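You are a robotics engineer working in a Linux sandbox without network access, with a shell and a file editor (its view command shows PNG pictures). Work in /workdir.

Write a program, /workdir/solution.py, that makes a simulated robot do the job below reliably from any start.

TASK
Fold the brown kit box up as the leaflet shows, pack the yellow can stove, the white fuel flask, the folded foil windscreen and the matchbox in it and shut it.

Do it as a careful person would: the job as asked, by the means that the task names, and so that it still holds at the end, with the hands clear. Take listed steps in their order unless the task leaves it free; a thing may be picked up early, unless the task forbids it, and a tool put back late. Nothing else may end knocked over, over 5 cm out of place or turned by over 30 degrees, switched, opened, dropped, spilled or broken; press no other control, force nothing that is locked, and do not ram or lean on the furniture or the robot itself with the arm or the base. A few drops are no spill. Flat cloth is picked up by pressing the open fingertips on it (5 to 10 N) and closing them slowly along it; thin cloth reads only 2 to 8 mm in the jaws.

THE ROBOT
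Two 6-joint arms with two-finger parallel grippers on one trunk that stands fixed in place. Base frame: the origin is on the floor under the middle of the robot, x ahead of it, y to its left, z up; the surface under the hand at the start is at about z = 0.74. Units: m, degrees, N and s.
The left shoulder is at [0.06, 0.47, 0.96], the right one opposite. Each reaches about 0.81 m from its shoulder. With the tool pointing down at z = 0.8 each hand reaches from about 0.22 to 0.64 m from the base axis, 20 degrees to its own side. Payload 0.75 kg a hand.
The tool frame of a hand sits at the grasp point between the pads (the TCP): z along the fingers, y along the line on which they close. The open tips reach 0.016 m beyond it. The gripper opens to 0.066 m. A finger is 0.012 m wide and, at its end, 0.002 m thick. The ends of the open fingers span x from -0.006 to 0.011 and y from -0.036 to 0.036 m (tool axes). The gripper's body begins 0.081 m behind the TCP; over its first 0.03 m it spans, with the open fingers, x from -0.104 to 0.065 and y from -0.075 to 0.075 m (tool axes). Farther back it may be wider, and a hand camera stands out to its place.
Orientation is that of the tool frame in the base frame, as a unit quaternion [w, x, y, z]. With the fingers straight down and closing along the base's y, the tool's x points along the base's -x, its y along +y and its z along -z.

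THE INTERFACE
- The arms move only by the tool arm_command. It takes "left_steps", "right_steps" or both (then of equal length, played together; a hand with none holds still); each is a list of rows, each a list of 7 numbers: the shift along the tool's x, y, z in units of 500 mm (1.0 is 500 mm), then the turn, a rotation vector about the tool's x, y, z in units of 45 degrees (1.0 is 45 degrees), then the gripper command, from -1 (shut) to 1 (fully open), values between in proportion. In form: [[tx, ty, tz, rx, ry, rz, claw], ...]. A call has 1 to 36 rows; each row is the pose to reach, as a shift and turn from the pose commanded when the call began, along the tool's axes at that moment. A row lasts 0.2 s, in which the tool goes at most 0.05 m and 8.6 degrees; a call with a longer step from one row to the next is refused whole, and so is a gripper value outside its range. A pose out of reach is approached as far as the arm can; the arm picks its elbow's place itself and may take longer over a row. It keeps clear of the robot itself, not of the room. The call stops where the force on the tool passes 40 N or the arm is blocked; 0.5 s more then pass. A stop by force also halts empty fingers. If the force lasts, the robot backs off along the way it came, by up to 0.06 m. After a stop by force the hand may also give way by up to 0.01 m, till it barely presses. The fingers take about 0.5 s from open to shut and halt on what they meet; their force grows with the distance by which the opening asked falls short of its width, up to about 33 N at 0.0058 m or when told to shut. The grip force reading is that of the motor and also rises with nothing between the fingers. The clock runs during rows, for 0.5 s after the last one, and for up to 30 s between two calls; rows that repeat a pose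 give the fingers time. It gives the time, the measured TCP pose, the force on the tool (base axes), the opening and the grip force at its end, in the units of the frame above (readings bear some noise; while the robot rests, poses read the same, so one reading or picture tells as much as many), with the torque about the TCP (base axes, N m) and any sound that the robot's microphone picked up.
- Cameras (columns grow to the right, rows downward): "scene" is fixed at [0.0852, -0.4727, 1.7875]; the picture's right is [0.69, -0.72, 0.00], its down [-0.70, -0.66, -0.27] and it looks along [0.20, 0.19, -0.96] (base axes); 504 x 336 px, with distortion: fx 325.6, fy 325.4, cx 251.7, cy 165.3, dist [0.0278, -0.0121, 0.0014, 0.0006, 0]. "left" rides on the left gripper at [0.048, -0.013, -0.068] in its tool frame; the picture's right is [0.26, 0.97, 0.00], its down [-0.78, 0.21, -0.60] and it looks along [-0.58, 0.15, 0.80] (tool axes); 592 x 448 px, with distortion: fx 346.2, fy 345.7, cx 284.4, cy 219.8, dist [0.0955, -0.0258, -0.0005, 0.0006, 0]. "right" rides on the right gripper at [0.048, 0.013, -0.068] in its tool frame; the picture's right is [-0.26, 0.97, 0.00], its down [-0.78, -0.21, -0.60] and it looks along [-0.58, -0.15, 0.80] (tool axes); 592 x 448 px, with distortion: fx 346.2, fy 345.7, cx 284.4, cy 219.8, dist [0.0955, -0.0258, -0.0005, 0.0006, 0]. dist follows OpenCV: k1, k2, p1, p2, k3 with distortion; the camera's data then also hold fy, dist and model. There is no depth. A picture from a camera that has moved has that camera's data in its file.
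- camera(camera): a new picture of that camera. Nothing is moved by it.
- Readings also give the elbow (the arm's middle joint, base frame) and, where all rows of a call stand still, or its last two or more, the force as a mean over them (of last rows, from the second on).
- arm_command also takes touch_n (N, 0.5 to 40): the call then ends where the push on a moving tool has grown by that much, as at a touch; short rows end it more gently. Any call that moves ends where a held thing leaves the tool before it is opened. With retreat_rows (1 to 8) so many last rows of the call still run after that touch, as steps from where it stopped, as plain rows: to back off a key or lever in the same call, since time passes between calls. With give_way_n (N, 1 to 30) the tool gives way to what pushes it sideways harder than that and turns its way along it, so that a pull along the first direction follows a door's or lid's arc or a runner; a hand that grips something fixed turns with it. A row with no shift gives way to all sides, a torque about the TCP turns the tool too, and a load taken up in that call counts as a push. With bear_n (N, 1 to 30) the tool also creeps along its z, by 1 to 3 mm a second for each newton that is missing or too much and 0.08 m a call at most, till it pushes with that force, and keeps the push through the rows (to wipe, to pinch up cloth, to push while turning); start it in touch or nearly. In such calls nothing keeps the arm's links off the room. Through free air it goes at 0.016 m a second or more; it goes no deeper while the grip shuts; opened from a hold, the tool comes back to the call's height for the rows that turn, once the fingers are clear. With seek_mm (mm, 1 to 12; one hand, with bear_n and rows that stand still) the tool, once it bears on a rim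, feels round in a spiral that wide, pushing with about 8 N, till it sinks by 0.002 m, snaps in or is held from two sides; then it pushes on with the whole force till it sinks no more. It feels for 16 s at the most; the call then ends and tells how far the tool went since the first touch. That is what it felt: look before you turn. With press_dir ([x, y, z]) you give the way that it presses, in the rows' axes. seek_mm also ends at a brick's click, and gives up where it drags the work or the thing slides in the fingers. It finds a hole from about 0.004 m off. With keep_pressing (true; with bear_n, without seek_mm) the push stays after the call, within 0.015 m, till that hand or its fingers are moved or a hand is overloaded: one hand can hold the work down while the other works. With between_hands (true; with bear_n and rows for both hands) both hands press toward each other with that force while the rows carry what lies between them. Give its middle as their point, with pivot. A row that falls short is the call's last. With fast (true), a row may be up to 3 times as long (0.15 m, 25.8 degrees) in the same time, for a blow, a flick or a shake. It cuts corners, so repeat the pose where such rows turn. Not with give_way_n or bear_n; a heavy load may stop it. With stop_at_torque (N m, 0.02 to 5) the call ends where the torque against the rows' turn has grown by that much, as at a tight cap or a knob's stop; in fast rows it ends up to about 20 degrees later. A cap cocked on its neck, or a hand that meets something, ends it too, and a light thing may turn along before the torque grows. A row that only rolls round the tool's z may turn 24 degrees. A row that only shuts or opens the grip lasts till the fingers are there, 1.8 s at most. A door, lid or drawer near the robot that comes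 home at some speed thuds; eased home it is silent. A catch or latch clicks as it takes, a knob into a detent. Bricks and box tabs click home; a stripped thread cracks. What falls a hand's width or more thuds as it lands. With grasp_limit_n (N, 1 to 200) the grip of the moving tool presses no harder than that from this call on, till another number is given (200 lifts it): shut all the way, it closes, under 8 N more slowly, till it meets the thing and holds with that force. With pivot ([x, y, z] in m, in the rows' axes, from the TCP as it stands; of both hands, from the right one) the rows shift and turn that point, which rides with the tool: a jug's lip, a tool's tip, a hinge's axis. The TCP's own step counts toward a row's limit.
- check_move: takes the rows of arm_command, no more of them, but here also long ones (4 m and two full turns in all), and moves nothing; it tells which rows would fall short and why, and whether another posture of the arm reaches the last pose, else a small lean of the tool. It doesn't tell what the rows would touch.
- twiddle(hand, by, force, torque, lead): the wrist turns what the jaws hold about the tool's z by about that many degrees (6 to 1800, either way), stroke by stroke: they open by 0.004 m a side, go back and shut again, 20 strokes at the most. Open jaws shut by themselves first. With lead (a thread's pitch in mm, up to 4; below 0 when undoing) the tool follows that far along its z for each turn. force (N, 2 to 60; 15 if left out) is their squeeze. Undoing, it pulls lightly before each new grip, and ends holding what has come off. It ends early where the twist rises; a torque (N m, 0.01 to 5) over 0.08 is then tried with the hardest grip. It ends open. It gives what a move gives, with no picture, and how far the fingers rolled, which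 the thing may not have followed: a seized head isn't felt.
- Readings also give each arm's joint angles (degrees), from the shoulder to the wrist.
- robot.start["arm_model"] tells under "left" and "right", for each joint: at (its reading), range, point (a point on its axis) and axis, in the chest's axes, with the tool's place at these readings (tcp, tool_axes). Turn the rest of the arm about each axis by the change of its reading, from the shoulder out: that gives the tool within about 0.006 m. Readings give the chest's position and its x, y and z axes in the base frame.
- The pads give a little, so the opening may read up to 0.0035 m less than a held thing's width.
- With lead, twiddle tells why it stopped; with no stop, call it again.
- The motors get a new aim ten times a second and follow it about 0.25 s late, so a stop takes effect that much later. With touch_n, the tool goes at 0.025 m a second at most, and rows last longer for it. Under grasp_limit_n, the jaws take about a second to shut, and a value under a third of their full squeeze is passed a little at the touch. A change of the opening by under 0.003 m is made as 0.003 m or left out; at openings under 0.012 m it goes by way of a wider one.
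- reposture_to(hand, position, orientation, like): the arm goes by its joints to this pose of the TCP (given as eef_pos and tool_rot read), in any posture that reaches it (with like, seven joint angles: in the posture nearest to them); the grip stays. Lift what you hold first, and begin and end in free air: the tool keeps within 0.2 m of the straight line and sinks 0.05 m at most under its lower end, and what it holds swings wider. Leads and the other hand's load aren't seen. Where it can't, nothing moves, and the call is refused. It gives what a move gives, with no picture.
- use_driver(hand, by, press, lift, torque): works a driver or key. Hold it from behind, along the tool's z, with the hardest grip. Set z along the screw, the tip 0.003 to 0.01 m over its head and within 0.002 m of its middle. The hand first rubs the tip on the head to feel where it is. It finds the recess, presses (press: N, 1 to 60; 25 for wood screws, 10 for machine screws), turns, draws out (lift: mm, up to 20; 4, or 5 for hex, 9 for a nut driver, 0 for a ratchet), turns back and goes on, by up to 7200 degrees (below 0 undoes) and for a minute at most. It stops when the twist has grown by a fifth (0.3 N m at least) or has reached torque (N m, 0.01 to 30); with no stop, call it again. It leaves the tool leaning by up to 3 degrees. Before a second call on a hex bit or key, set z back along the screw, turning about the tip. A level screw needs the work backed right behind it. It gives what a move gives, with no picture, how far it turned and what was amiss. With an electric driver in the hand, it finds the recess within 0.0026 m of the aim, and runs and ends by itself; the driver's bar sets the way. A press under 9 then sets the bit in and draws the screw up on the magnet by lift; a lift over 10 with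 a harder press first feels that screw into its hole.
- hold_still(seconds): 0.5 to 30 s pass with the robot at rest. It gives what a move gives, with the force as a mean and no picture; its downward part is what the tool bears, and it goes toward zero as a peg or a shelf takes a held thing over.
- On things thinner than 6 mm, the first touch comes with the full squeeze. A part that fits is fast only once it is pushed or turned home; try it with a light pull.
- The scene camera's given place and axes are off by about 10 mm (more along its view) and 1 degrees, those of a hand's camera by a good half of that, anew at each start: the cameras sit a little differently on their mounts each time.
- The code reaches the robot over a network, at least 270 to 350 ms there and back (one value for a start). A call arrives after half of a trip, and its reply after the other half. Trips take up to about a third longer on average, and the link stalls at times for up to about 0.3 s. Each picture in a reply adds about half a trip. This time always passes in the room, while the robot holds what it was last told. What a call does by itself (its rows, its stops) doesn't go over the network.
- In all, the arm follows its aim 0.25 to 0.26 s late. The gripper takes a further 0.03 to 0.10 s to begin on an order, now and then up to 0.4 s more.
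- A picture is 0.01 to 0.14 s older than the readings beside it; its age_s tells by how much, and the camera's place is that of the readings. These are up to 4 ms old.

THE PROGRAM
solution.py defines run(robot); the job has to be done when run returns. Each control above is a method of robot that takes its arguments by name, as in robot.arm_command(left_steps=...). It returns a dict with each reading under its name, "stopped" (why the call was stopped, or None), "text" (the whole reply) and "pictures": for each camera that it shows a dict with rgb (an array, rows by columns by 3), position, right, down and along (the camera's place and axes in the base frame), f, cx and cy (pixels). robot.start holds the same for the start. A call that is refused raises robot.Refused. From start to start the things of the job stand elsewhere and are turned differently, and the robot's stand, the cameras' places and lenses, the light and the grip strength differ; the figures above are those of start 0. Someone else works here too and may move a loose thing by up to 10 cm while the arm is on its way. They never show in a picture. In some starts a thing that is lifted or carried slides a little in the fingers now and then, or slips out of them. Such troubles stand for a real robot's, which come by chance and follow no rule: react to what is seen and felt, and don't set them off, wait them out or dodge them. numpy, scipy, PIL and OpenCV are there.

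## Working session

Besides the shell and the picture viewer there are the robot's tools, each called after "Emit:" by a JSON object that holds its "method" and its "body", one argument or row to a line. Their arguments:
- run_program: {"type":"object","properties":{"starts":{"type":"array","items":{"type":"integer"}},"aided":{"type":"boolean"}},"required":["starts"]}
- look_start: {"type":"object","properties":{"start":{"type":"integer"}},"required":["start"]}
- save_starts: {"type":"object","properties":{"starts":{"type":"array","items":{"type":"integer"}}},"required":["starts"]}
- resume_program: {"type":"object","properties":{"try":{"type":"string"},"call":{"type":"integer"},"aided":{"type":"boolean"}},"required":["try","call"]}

Start 0 reads:
t: 0.0
left_eef_pos: [0.3482, 0.0552, 0.9864]
left_tool_rot: [-0.006, 0.004, 1.0, 0.01]
left_contact_force: [-0.2, 0.2, -0.2]
left_wrist_torque: [-0.03, 0.04, -0.01]
left_width: 0.066
left_finger_force: 0.0
left_joint angles: [55.2, 32.1, 0.0, 57.2, 0.0, 92.0, 54.8]
left_elbow: [0.18, 0.2979, 1.1829]
right_eef_pos: [0.3524, -0.2248, 1.0307]
right_tool_rot: [-0.007, -0.001, 1.0, -0.006]
right_contact_force: [-1.4, -0.3, -0.6]
right_wrist_torque: [-0.02, 0.0, -0.02]
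right_width: 0.066
right_finger_force: 0.0
right_joint angles: [40.0, 5.1, 0.0, 89.3, 0.0, 86.6, 39.8]
right_elbow: [0.1261, -0.4149, 1.2532]
chest position: [-0.0, -0.0001, 0.9599]
chest axes: [[1.0, 0.0004, 0.0], [-0.0004, 1.0, 0.0], [0.0, 0.0, 1.0]]
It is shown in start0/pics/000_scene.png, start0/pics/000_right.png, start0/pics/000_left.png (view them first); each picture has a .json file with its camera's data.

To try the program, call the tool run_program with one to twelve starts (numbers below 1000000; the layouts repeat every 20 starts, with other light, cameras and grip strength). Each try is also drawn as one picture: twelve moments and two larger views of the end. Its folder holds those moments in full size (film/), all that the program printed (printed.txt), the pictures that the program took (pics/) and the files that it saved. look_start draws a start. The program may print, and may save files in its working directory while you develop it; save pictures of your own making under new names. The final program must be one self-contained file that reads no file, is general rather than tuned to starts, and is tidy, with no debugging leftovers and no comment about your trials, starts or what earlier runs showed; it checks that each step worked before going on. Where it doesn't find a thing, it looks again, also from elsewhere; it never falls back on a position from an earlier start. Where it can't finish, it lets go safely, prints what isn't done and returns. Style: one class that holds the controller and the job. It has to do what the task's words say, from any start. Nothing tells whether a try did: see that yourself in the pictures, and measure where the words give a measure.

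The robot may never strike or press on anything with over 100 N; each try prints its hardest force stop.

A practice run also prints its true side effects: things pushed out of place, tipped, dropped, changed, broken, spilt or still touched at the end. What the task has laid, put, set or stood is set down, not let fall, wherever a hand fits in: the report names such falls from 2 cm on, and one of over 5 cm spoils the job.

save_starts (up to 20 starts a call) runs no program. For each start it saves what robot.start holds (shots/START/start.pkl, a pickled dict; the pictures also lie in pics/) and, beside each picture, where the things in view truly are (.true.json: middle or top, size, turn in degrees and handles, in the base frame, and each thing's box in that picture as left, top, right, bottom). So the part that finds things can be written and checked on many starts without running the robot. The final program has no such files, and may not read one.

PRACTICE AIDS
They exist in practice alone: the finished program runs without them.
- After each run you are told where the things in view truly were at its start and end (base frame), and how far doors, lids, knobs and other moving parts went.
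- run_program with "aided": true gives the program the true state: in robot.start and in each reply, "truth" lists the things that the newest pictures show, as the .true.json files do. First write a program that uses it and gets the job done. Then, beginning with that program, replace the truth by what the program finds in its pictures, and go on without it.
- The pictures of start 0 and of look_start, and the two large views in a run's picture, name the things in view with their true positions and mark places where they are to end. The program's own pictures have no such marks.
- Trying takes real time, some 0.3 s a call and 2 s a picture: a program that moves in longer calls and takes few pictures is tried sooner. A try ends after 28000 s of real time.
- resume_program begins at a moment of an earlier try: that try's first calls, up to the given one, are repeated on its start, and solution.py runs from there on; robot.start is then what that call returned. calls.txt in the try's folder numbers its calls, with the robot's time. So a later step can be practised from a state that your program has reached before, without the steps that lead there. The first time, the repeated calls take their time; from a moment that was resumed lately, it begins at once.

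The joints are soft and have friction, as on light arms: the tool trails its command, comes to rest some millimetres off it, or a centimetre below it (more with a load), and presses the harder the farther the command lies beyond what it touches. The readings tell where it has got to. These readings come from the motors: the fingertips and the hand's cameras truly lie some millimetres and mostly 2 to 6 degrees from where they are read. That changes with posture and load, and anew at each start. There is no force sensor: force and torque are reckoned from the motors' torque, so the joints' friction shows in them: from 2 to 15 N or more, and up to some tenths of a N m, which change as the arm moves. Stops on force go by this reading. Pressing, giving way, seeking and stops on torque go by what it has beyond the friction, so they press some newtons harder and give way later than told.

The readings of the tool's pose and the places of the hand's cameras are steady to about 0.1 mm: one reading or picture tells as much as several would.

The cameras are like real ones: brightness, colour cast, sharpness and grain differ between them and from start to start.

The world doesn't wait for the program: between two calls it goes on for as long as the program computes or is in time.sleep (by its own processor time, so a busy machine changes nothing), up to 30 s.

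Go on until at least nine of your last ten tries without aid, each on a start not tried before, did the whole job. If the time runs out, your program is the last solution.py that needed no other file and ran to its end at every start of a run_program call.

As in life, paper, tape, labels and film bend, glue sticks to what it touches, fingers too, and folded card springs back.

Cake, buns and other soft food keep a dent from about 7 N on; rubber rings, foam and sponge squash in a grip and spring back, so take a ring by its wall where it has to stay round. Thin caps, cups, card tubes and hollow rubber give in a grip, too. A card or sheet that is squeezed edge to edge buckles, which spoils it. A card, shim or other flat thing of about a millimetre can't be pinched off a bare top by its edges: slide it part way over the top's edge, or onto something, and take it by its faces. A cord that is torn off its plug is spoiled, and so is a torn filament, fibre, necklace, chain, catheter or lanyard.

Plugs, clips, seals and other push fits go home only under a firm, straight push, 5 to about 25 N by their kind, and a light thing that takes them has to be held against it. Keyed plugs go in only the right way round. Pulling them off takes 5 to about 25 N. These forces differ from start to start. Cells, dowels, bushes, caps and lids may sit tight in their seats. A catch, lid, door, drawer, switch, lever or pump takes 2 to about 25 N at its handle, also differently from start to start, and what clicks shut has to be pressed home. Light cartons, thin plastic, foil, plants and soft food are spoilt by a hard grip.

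```bash
cd /workdir; ls -laR . | head -60; cat start0/pics/*.json
```

```text
.:
total 16
drwxr-xr-x  4 agent agent 4096 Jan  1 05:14 .
drwxr-xr-x 22 root  root  4096 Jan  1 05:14 ..
drwxr-xr-x  2 agent agent 4096 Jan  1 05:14 pics
drwxr-xr-x  3 agent agent 4096 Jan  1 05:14 start0

./pics:
total 8
drwxr-xr-x 2 agent agent 4096 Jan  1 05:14 .
drwxr-xr-x 4 agent agent 4096 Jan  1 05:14 ..

./start0:
total 12
drwxr-xr-x 3 agent agent 4096 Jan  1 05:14 .
drwxr-xr-x 4 agent agent 4096 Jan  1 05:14 ..
drwxr-xr-x 2 agent agent 4096 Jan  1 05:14 pics

./start0/pics:
total 1012
drwxr-xr-x 2 agent agent   4096 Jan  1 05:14 .
drwxr-xr-x 3 agent agent   4096 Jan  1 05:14 ..
-rw-r--r-- 1 agent agent    274 Jan  1  1970 000_left.json
-rw-r--r-- 1 agent agent 369343 Jan  1  1970 000_left.png
-rw-r--r-- 1 agent agent    279 Jan  1  1970 000_right.json
-rw-r--r-- 1 agent agent 344076 Jan  1  1970 000_right.png
-rw-r--r-- 1 agent agent    277 Jan  1  1970 000_scene.json
-rw-r--r-- 1 agent agent 293103 Jan  1  1970 000_scene.png
{"position": [0.3013, 0.0422, 1.0551], "right": [-0.2499, 0.968, 0.021], "down": [0.7849, 0.1898, 0.5899], "along": [0.567, 0.1639, -0.8072], "f": 346.2, "cx": 284.4, "cy": 219.8, "fy": 345.7, "dist": [0.0955, -0.0258, -0.0005, 0.0006, 0], "model": "radial", "age_s": 0.048}{"position": [0.3056, -0.2112, 1.099], "right": [0.2538, 0.9671, -0.0157], "down": [0.7846, -0.1963, 0.5881], "along": [0.5657, -0.1615, -0.8086], "f": 346.2, "cx": 284.4, "cy": 219.8, "fy": 345.7, "dist": [0.0955, -0.0258, -0.0005, 0.0006, 0], "model": "radial", "age_s": 0.033}{"position": [0.0852, -0.4727, 1.7875], "right": [0.6892, -0.7246, 0.0], "down": [-0.6968, -0.6627, -0.2744], "along": [0.1988, 0.1891, -0.9616], "f": 325.6, "cx": 251.7, "cy": 165.3, "fy": 325.4, "dist": [0.0278, -0.0121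, 0.0014, 0.0006, 0], "model": "radial", "age_s": 0.114}
```

View /workdir/start0/pics/000_scene.png

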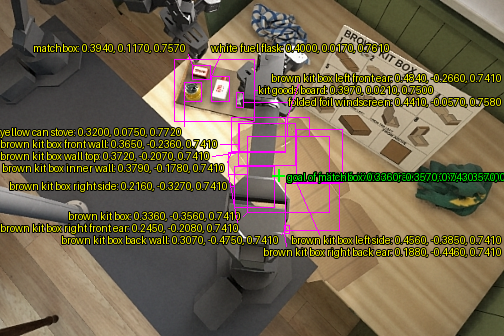

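View /workdir/start0/pics/000_right.png

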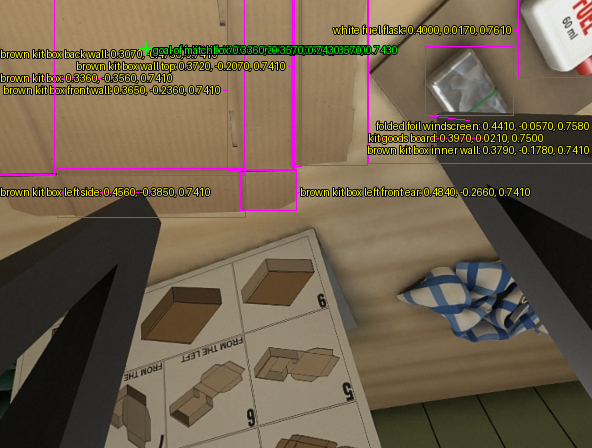

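View /workdir/start0/pics/000_left.png

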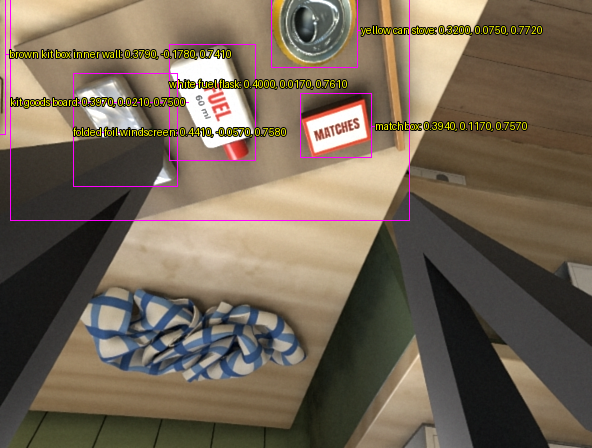

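Emit:
{"method": "save_starts", "body": {
  "starts": [0,1,2,3,4,5,6,7,8,9,10,11,12,13,14,15,16,17,18,19]
}}

```text
shots/0: start.pkl, pics/000_scene.true.json, pics/000_right.true.json, pics/000_left.true.json
shots/1: start.pkl, pics/000_scene.true.json, pics/000_right.true.json, pics/000_left.true.json
shots/2: start.pkl, pics/000_scene.true.json, pics/000_right.true.json, pics/000_left.true.json
shots/3: start.pkl, pics/000_scene.true.json, pics/000_right.true.json, pics/000_left.true.json
shots/4: start.pkl, pics/000_scene.true.json, pics/000_right.true.json, pics/000_left.true.json
shots/5: start.pkl, pics/000_scene.true.json, pics/000_right.true.json, pics/000_left.true.json
shots/6: start.pkl, pics/000_scene.true.json, pics/000_right.true.json, pics/000_left.true.json
shots/7: start.pkl, pics/000_scene.true.json, pics/000_right.true.json, pics/000_left.true.json
shots/8: start.pkl, pics/000_scene.true.json, pics/000_right.true.json, pics/000_left.true.json
shots/9: start.pkl, pics/000_scene.true.json, pics/000_right.true.json, pics/000_left.true.json
shots/10: start.pkl, pics/000_scene.true.json, pics/000_right.true.json, pics/000_left.true.json
shots/11: start.pkl, pics/000_scene.true.json, pics/000_right.true.json, pics/000_left.true.json
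shots/12: start.pkl, pics/000_scene.true.json, pics/000_right.true.json, pics/000_left.true.json
shots/13: start.pkl, pics/000_scene.true.json, pics/000_right.true.json, pics/000_left.true.json
shots/14: start.pkl, pics/000_scene.true.json, pics/000_right.true.json, pics/000_left.true.json
shots/15: start.pkl, pics/000_scene.true.json, pics/000_right.true.json, pics/000_left.true.json
shots/16: start.pkl, pics/000_scene.true.json, pics/000_right.true.json, pics/000_left.true.json
shots/17: start.pkl, pics/000_scene.true.json, pics/000_right.true.json, pics/000_left.true.json
shots/18: start.pkl, pics/000_scene.true.json, pics/000_right.true.json, pics/000_left.true.json
shots/19: start.pkl, pics/000_scene.true.json, pics/000_right.true.json, pics/000_left.true.json
```

```bash
cd /workdir; ls; nproc; free -g; python3 -c "import numpy, scipy, cv2, PIL; print(numpy.__version__, scipy.__version__, cv2.__version__, PIL.__version__)"; pip list 2>/dev/null | head -50
```

```text
pics
shots
start0
2
               total        used        free      shared  buff/cache   available
Mem:               3           0           3           0           0           3
Swap:              0           0           0
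2.3.5 1.16.1 4.12.0 12.3.0
```

```bash
cd /workdir; ls shots/0 shots/0/pics; cat shots/0/pics/000_scene.true.json; python3 -c "
import pickle
d=pickle.load(open('shots/0/start.pkl','rb'))
for k,v in d.items():
    if k=='pictures':
        for c,p in v.items(): print(c,{a:(b if a!='rgb' else b.shape) for a,b in p.items()})
    else: print(k,v)
"
```

```text
shots/0:
pics
start.pkl

shots/0/pics:
000_left.json
000_left.png
000_left.true.json
000_right.json
000_right.png
000_right.true.json
000_scene.json
000_scene.png
000_scene.true.json
{"time_s": 0.0, "things": [{"name": "brown kit box", "centre": [0.336, -0.356, 0.741], "size": [0.193, 0.193, 0.003], "yaw": 166.0, "tilt": 0, "foot_top_z": [0.74, 0.743], "box": [247, 136, 329, 212]}, {"name": "yellow can stove", "centre": [0.32, 0.075, 0.772], "size": [0.058, 0.058, 0.045], "yaw": 30.0, "tilt": 0, "foot_top_z": [0.749, 0.794], "box": [184, 82, 201, 101]}, {"name": "brown kit box inside", "top": [0.336, -0.357, 0.743], "size": [0.166, 0.156], "yaw": 166.0}, {"name": "white fuel flask", "centre": [0.4, 0.017, 0.761], "size": [0.086, 0.046, 0.024], "yaw": 30.0, "tilt": 0, "foot_top_z": [0.749, 0.773], "box": [211, 76, 229, 101]}, {"name": "folded foil windscreen", "centre": [0.441, -0.057, 0.758], "size": [0.095, 0.04, 0.018], "yaw": 30.0, "tilt": 0, "foot_top_z": [0.749, 0.767], "box": [236, 92, 243, 107]}, {"name": "matchbox", "centre": [0.394, 0.117, 0.757], "size": [0.053, 0.036, 0.017], "yaw": 120.0, "tilt": 0, "foot_top_z": [0.749, 0.766], "box": [192, 65, 210, 79]}, {"name": "kit goods board", "centre": [0.397, 0.021, 0.75], "size": [0.17, 0.28, 0.021], "yaw": 30.0, "tilt": 0, "foot_top_z": [0.74, 0.761], "box": [174, 59, 254, 121]}, {"name": "brown kit box front wall", "centre": [0.365, -0.236, 0.741], "moves": "turns",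 "axis": [0.97, -0.24, 0.0], "pivot": [0.359, -0.262, 0.741], "now": -0.0, "shut_open": [90.0, 0.0], "box": [238, 123, 295, 165]}, {"name": "brown kit box wall top", "centre": [0.372, -0.207, 0.741], "moves": "turns", "axis": [0.97, -0.24, 0.0], "pivot": [0.371, -0.21, 0.741], "now": -0.0, "shut_open": [90.0, 0.0], "box": [239, 123, 285, 152]}, {"name": "brown kit box inner wall", "centre": [0.379, -0.178, 0.741], "handles": [[0.383, -0.161, 0.741]], "moves": "turns", "axis": [0.97, -0.24, 0.0], "pivot": [0.373, -0.204, 0.741], "now": -0.0, "shut_open": [90.0, 0.0], "box": [231, 117, 285, 151]}, {"name": "brown kit box right front ear", "centre": [0.245, -0.208, 0.741], "handles": [[0.255, -0.187, 0.741]], "moves": "turns", "axis": [0.97, -0.24, 0.0], "pivot": [0.238, -0.236, 0.741], "now": -0.0, "shut_open": [90.0, 0.0], "box": [228, 152, 247, 174]}, {"name": "brown kit box left front ear", "centre": [0.484, -0.266, 0.741], "handles": [[0.48, -0.241, 0.741]], "moves": "turns", "axis": [0.97, -0.24, 0.0], "pivot": [0.478, -0.294, 0.741], "now": -0.0, "shut_open": [90.0, 0.0], "box": [287, 117, 309, 136]}, {"name": "brown kit box right side", "centre": [0.216, -0.327, 0.741], "moves": "turns", "axis": [0.24, 0.97, 0.0], "pivot": [0.242, -0.333, 0.741], "now": 0.0, "shut_open": [90.0, 0.0], "box": [234, 166, 274, 207]}, {"name": "brown kit box left side", "centre": [0.456, -0.385, 0.741], "moves": "turns", "axis": [-0.24, -0.97, 0.0], "pivot": [0.43, -0.378, 0.741], "now": 0.0, "shut_open": [90.0, 0.0], "box": [296, 129, 342, 182]}, {"name": "brown kit box back wall", "centre": [0.307, -0.475, 0.741], "moves": "turns", "axis": [-0.97, 0.24, 0.0], "pivot": [0.313, -0.45, 0.741], "now": -0.0, "shut_open": [90.0, 0.0], "box": [285, 183, 339, 230]}, {"name": "brown kit box right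 back ear", "centre": [0.188, -0.446, 0.741], "handles": [[0.186, -0.469, 0.741]], "moves": "turns", "axis": [-0.97, 0.24, 0.0], "pivot": [0.194, -0.417, 0.741], "now": 0.0, "shut_open": [90.0, 0.0], "box": [284, 225, 289, 233]}]}stopped None
text t: 0.0
left_eef_pos: [0.3482, 0.0552, 0.9864]
left_tool_rot: [-0.006, 0.004, 1.0, 0.01]
left_contact_force: [-0.2, 0.2, -0.2]
left_wrist_torque: [-0.03, 0.04, -0.01]
left_width: 0.066
left_finger_force: 0.0
left_joint angles: [55.2, 32.1, 0.0, 57.2, 0.0, 92.0, 54.8]
left_elbow: [0.18, 0.2979, 1.1829]
right_eef_pos: [0.3524, -0.2248, 1.0307]
right_tool_rot: [-0.007, -0.001, 1.0, -0.006]
right_contact_force: [-1.4, -0.3, -0.6]
right_wrist_torque: [-0.02, 0.0, -0.02]
right_width: 0.066
right_finger_force: 0.0
right_joint angles: [40.0, 5.1, 0.0, 89.3, 0.0, 86.6, 39.8]
right_elbow: [0.1261, -0.4149, 1.2532]
chest position: [-0.0, -0.0001, 0.9599]
chest axes: [[1.0, 0.0004, 0.0], [-0.0004, 1.0, 0.0], [0.0, 0.0, 1.0]]
t 0.0
left_eef_pos [0.3482, 0.0552, 0.9864]
left_tool_rot [-0.006, 0.004, 1.0, 0.01]
left_contact_force [-0.2, 0.2, -0.2]
left_wrist_torque [-0.03, 0.04, -0.01]
left_width 0.066
left_finger_force 0.0
left_joint angles [55.2, 32.1, 0.0, 57.2, 0.0, 92.0, 54.8]
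left_elbow [0.18, 0.2979, 1.1829]
right_eef_pos [0.3524, -0.2248, 1.0307]
right_tool_rot [-0.007, -0.001, 1.0, -0.006]
right_contact_force [-1.4, -0.3, -0.6]
right_wrist_torque [-0.02, 0.0, -0.02]
right_width 0.066
right_finger_force 0.0
right_joint angles [40.0, 5.1, 0.0, 89.3, 0.0, 86.6, 39.8]
right_elbow [0.1261, -0.4149, 1.2532]
chest position [-0.0, -0.0001, 0.9599]
chest axes [[1.0, 0.0004, 0.0], [-0.0004, 1.0, 0.0], [0.0, 0.0, 1.0]]
scene {'position': array([ 0.0852, -0.4727,  1.7875]), 'right': array([ 0.6892, -0.7246,  0.    ]), 'down': array([-0.6968, -0.6627, -0.2744]), 'along': array([ 0.1988,  0.1891, -0.9616]), 'f': 325.6, 'cx': 251.7, 'cy': 165.3, 'fy': 325.4, 'dist': array([ 0.0278, -0.0121,  0.0014,  0.0006,  0.    ]), 'model': 'radial', 'age_s': 0.114, 'rgb': (336, 504, 3)}
right {'position': array([ 0.3056, -0.2112,  1.099 ]), 'right': array([ 0.2538,  0.9671, -0.0157]), 'down': array([ 0.7846, -0.1963,  0.5881]), 'along': array([ 0.5657, -0.1615, -0.8086]), 'f': 346.2, 'cx': 284.4, 'cy': 219.8, 'fy': 345.7, 'dist': array([ 0.0955, -0.0258, -0.0005,  0.0006,  0.    ]), 'model': 'radial', 'age_s': 0.033, 'rgb': (448, 592, 3)}
left {'position': array([0.3013, 0.0422, 1.0551]), 'right': array([-0.2499,  0.968 ,  0.021 ]), 'down': array([0.7849, 0.1898, 0.5899]), 'along': array([ 0.567 ,  0.1639, -0.8072]), 'f': 346.2, 'cx': 284.4, 'cy': 219.8, 'fy': 345.7, 'dist': array([ 0.0955, -0.0258, -0.0005,  0.0006,  0.    ]), 'model': 'radial', 'age_s': 0.048, 'rgb': (448, 592, 3)}
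arm_model {'left': {'at': [55.22, 32.09, 0.0, 57.25, 0.01, 91.98, 54.79], 'range': [[-175.0, 175.0], [-104.0, 70.0], [0.0, 0.0], [2.0, 178.0], [-175.0, 175.0], [-105.0, 126.0], [-175.0, 175.0]], 'point': [[0.06, 0.47, -0.0481], [0.06, 0.47, 0.0], [0.06, 0.47, 0.0], [0.1797, 0.2976, 0.2225], [0.2938, 0.1334, 0.2248], [0.3508, 0.0512, 0.226], [0.3494, 0.0532, 0.1212]], 'axis': [[0.0, 0.0, -1.0], [0.8214, 0.5704, 0.0], [0.0, 0.0, 0.0], [0.8214, 0.5704, 0.0], [-0.5703, 0.8213, -0.0115], [0.8214, 0.5704, -0.0001], [0.0133, -0.0189, 0.9997]], 'slides': [False, False, False, False, False, False, False], 'tcp': [0.3482, 0.055, 0.0263], 'tool_axes': [[-0.9999, 0.0067, 0.0126], [0.0069, 0.9998, 0.0188], [-0.0125, 0.0189, -0.9997]]}, 'right': {'at': [39.98, 5.12, 0.0, 89.3, 0.0, 86.64, 39.85], 'range': [[-175.0, 175.0], [-104.0, 70.0], [0.0, 0.0], [2.0, 178.0], [-175.0, 175.0], [-105.0, 126.0], [-175.0, 175.0]], 'point': [[0.06, -0.47, -0.048], [0.06, -0.47, 0.0], [0.06, -0.47, 0.0], [0.1259, -0.4147, 0.2935], [0.2787, -0.2866, 0.2781], [0.3551, -0.2225, 0.2704], [0.3537, -0.2238, 0.1657]], 'axis': [[0.0, 0.0, 1.0], [-0.6425, 0.7663, 0.0], [0.0, 0.0, 0.0], [-0.6425, 0.7663, 0.0], [0.764, 0.6406, -0.077], [-0.6425, 0.7663, -0.0001], [-0.0141, -0.012, -0.9998]], 'slides': [False, False, False, False, False, False, False], 'tcp': [0.3524, -0.2249, 0.0707], 'tool_axes': [[-0.9999, -0.0015, 0.0134], [-0.0017, 0.9999, -0.0119], [-0.0133, -0.012, -0.9998]]}}
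```

```bash
cd /workdir; mkdir -p v; python3 -c "
from PIL import Image
import numpy as np, pickle
for k in range(0,20,4):
    ims=[pickle.load(open(f'shots/{i}/start.pkl','rb'))['pictures']['scene']['rgb'] for i in range(k,k+4)]
    im=np.vstack([np.hstack(ims[:2]),np.hstack(ims[2:])])
    Image.fromarray(im).resize((1512,1008),Image.LANCZOS).save(f'v/sc{k}.png')
"
python3 - <<'E'
import json
for i in range(20):
    th={}
    for c in ['scene','left','right']:
        for t in json.load(open(f'/workdir/shots/{i}/pics/000_{c}.true.json'))['things']:
            th[t['name']]=t
    print(i, *[f"{n.split()[-1]}:{th[n]['centre']},{th[n].get('yaw')}" if n in th else n+' NONE' for n in ['brown kit box','kit goods board','yellow can stove','white fuel flask','folded foil windscreen','matchbox']], th['brown kit box']['size'], th.get('brown kit box inside',{}).get('size'))
E
```

```text
0 box:[0.336, -0.356, 0.741],166.0 board:[0.397, 0.021, 0.75],30.0 stove:[0.32, 0.075, 0.772],30.0 flask:[0.4, 0.017, 0.761],30.0 windscreen:[0.441, -0.057, 0.758],30.0 matchbox:[0.394, 0.117, 0.757],120.0 [0.193, 0.193, 0.003] [0.166, 0.156]
1 box:[0.358, -0.316, 0.741],164.0 board:[0.418, 0.116, 0.75],33.0 stove:[0.338, 0.166, 0.772],33.0 flask:[0.42, 0.112, 0.761],33.0 windscreen:[0.466, 0.041, 0.758],33.0 matchbox:[0.409, 0.212, 0.757],123.0 [0.193, 0.193, 0.003] [0.166, 0.156]
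2 box:[0.389, -0.325, 0.741],170.0 board:[0.46, 0.099, 0.75],134.0 stove:[0.426, 0.011, 0.772],134.0 flask:[0.464, 0.102, 0.761],134.0 windscreen:[0.525, 0.161, 0.758],134.0 matchbox:[0.367, 0.073, 0.757],-136.0 [0.193, 0.193, 0.003] [0.166, 0.156]
3 box:[0.414, -0.344, 0.742],-166.0 board:[0.457, 0.049, 0.75],120.0 stove:[0.403, -0.028, 0.772],120.0 flask:[0.461, 0.052, 0.761],120.0 windscreen:[0.534, 0.095, 0.758],120.0 matchbox:[0.361, 0.045, 0.757],-150.0 [0.193, 0.193, 0.003] [0.166, 0.156]
4 box:[0.421, -0.424, 0.741],179.0 board:[0.468, 0.044, 0.75],-179.0 stove:[0.51, -0.04, 0.772],-179.0 flask:[0.468, 0.049, 0.761],-179.0 windscreen:[0.466, 0.134, 0.758],-179.0 matchbox:[0.425, -0.042, 0.757],-89.0 [0.193, 0.193, 0.003] [0.166, 0.156]
5 box:[0.48, -0.262, 0.741],-151.0 board:[0.501, 0.122, 0.75],124.0 stove:[0.453, 0.041, 0.772],124.0 flask:[0.505, 0.125, 0.761],124.0 windscreen:[0.576, 0.172, 0.758],124.0 matchbox:[0.405, 0.112, 0.757],-146.0 [0.193, 0.193, 0.003] [0.166, 0.156]
6 box:[0.315, -0.181, 0.741],-174.0 board:[0.422, 0.172, 0.75],160.0 stove:[0.43, 0.078, 0.772],160.0 flask:[0.424, 0.177, 0.761],160.0 windscreen:[0.453, 0.256, 0.758],160.0 matchbox:[0.35, 0.108, 0.757],-110.0 [0.193, 0.193, 0.003] [0.166, 0.156]
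7 box:[0.358, -0.228, 0.741],-165.0 kit goods board NONE stove:[0.508, 0.048, 0.772],138.0 flask:[0.538, 0.142, 0.761],138.0 windscreen:[0.595, 0.205, 0.758],138.0 matchbox:[0.445, 0.105, 0.757],-132.0 [0.193, 0.193, 0.003] [0.166, 0.156]
8 box:[0.401, -0.428, 0.741],-179.0 board:[0.343, 0.037, 0.75],1.0 stove:[0.302, 0.121, 0.772],1.0 flask:[0.343, 0.032, 0.761],1.0 windscreen:[0.345, -0.053, 0.758],1.0 matchbox:[0.387, 0.122, 0.757],91.0 [0.193, 0.193, 0.003] [0.166, 0.156]
9 box:[0.448, -0.284, 0.741],179.0 board:[0.52, 0.142, 0.75],-50.0 stove:[0.558, 0.227, 0.772],-50.0 flask:[0.516, 0.139, 0.761],-50.0 windscreen:[0.451, 0.084, 0.758],-50.0 matchbox:[0.613, 0.163, 0.757],40.0 [0.193, 0.193, 0.003] [0.166, 0.156]
10 box:[0.434, -0.306, 0.741],177.0 board:[0.45, 0.076, 0.75],131.0 stove:[0.413, -0.01, 0.772],131.0 flask:[0.454, 0.08, 0.761],131.0 windscreen:[0.518, 0.136, 0.758],131.0 matchbox:[0.357, 0.054, 0.757],-139.0 [0.193, 0.193, 0.003] [0.166, 0.156]
11 box:[0.322, -0.282, 0.741],159.0 board:[0.439, 0.156, 0.75],118.0 stove:[0.383, 0.08, 0.772],118.0 flask:[0.443, 0.158, 0.761],118.0 windscreen:[0.518, 0.198, 0.758],118.0 matchbox:[0.342, 0.155, 0.757],-152.0 [0.193, 0.193, 0.003] [0.166, 0.156]
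12 box:[0.474, -0.259, 0.741],157.0 board:[0.506, 0.059, 0.75],-105.0 stove:[0.599, 0.075, 0.772],-105.0 flask:[0.501, 0.06, 0.761],-105.0 windscreen:[0.419, 0.083, 0.758],-105.0 matchbox:[0.576, -0.007, 0.757],-15.0 [0.193, 0.193, 0.003] [0.166, 0.156]
13 box:[0.455, -0.21, 0.741],-155.0 board:[0.473, 0.141, 0.75],-88.0 stove:[0.556, 0.184, 0.772],-88.0 flask:[0.468, 0.141, 0.761],-88.0 windscreen:[0.383, 0.138, 0.758],-88.0 matchbox:[0.56, 0.099, 0.757],2.0 [0.193, 0.193, 0.003] [0.166, 0.156]
14 box:[0.323, -0.178, 0.741],-161.0 board:[0.438, 0.16, 0.75],81.0 stove:[0.348, 0.135, 0.772],81.0 flask:[0.443, 0.159, 0.761],81.0 windscreen:[0.527, 0.146, 0.758],81.0 matchbox:[0.361, 0.218, 0.757],171.0 [0.193, 0.193, 0.003] [0.166, 0.156]
15 box:[0.414, -0.28, 0.741],166.0 board:[0.415, 0.134, 0.75],24.0 stove:[0.344, 0.195, 0.772],24.0 flask:[0.417, 0.129, 0.761],24.0 windscreen:[0.452, 0.052, 0.758],24.0 matchbox:[0.421, 0.23, 0.757],114.0 [0.193, 0.193, 0.003] [0.166, 0.156]
16 box:[0.39, -0.326, 0.741],148.0 board:[0.424, 0.09, 0.75],-5.0 stove:[0.391, 0.178, 0.772],-5.0 flask:[0.423, 0.085, 0.761],-5.0 windscreen:[0.416, 0.001, 0.758],-5.0 matchbox:[0.476, 0.171, 0.757],85.0 [0.193, 0.193, 0.003] [0.166, 0.156]
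17 box:[0.409, -0.329, 0.741],-179.0 kit goods board NONE stove:[0.402, -0.044, 0.772],110.0 flask:[0.473, 0.025, 0.761],110.0 windscreen:[0.553, 0.054, 0.758],110.0 matchbox:[0.373, 0.036, 0.757],-160.0 [0.193, 0.193, 0.003] [0.166, 0.156]
18 box:[0.455, -0.363, 0.741],-178.0 board:[0.441, -0.009, 0.75],120.0 stove:[0.387, -0.086, 0.772],120.0 flask:[0.446, -0.006, 0.761],120.0 windscreen:[0.519, 0.036, 0.758],120.0 matchbox:[0.345, -0.012, 0.757],-150.0 [0.193, 0.193, 0.003] [0.166, 0.156]
19 box:[0.327, -0.15, 0.741],162.0 board:[0.444, 0.249, 0.75],-109.0 stove:[0.538, 0.259, 0.772],-109.0 flask:[0.44, 0.251, 0.761],-109.0 windscreen:[0.359, 0.279, 0.758],-109.0 matchbox:[0.51, 0.179, 0.757],-19.0 [0.193, 0.193, 0.003] [0.166, 0.156]
```

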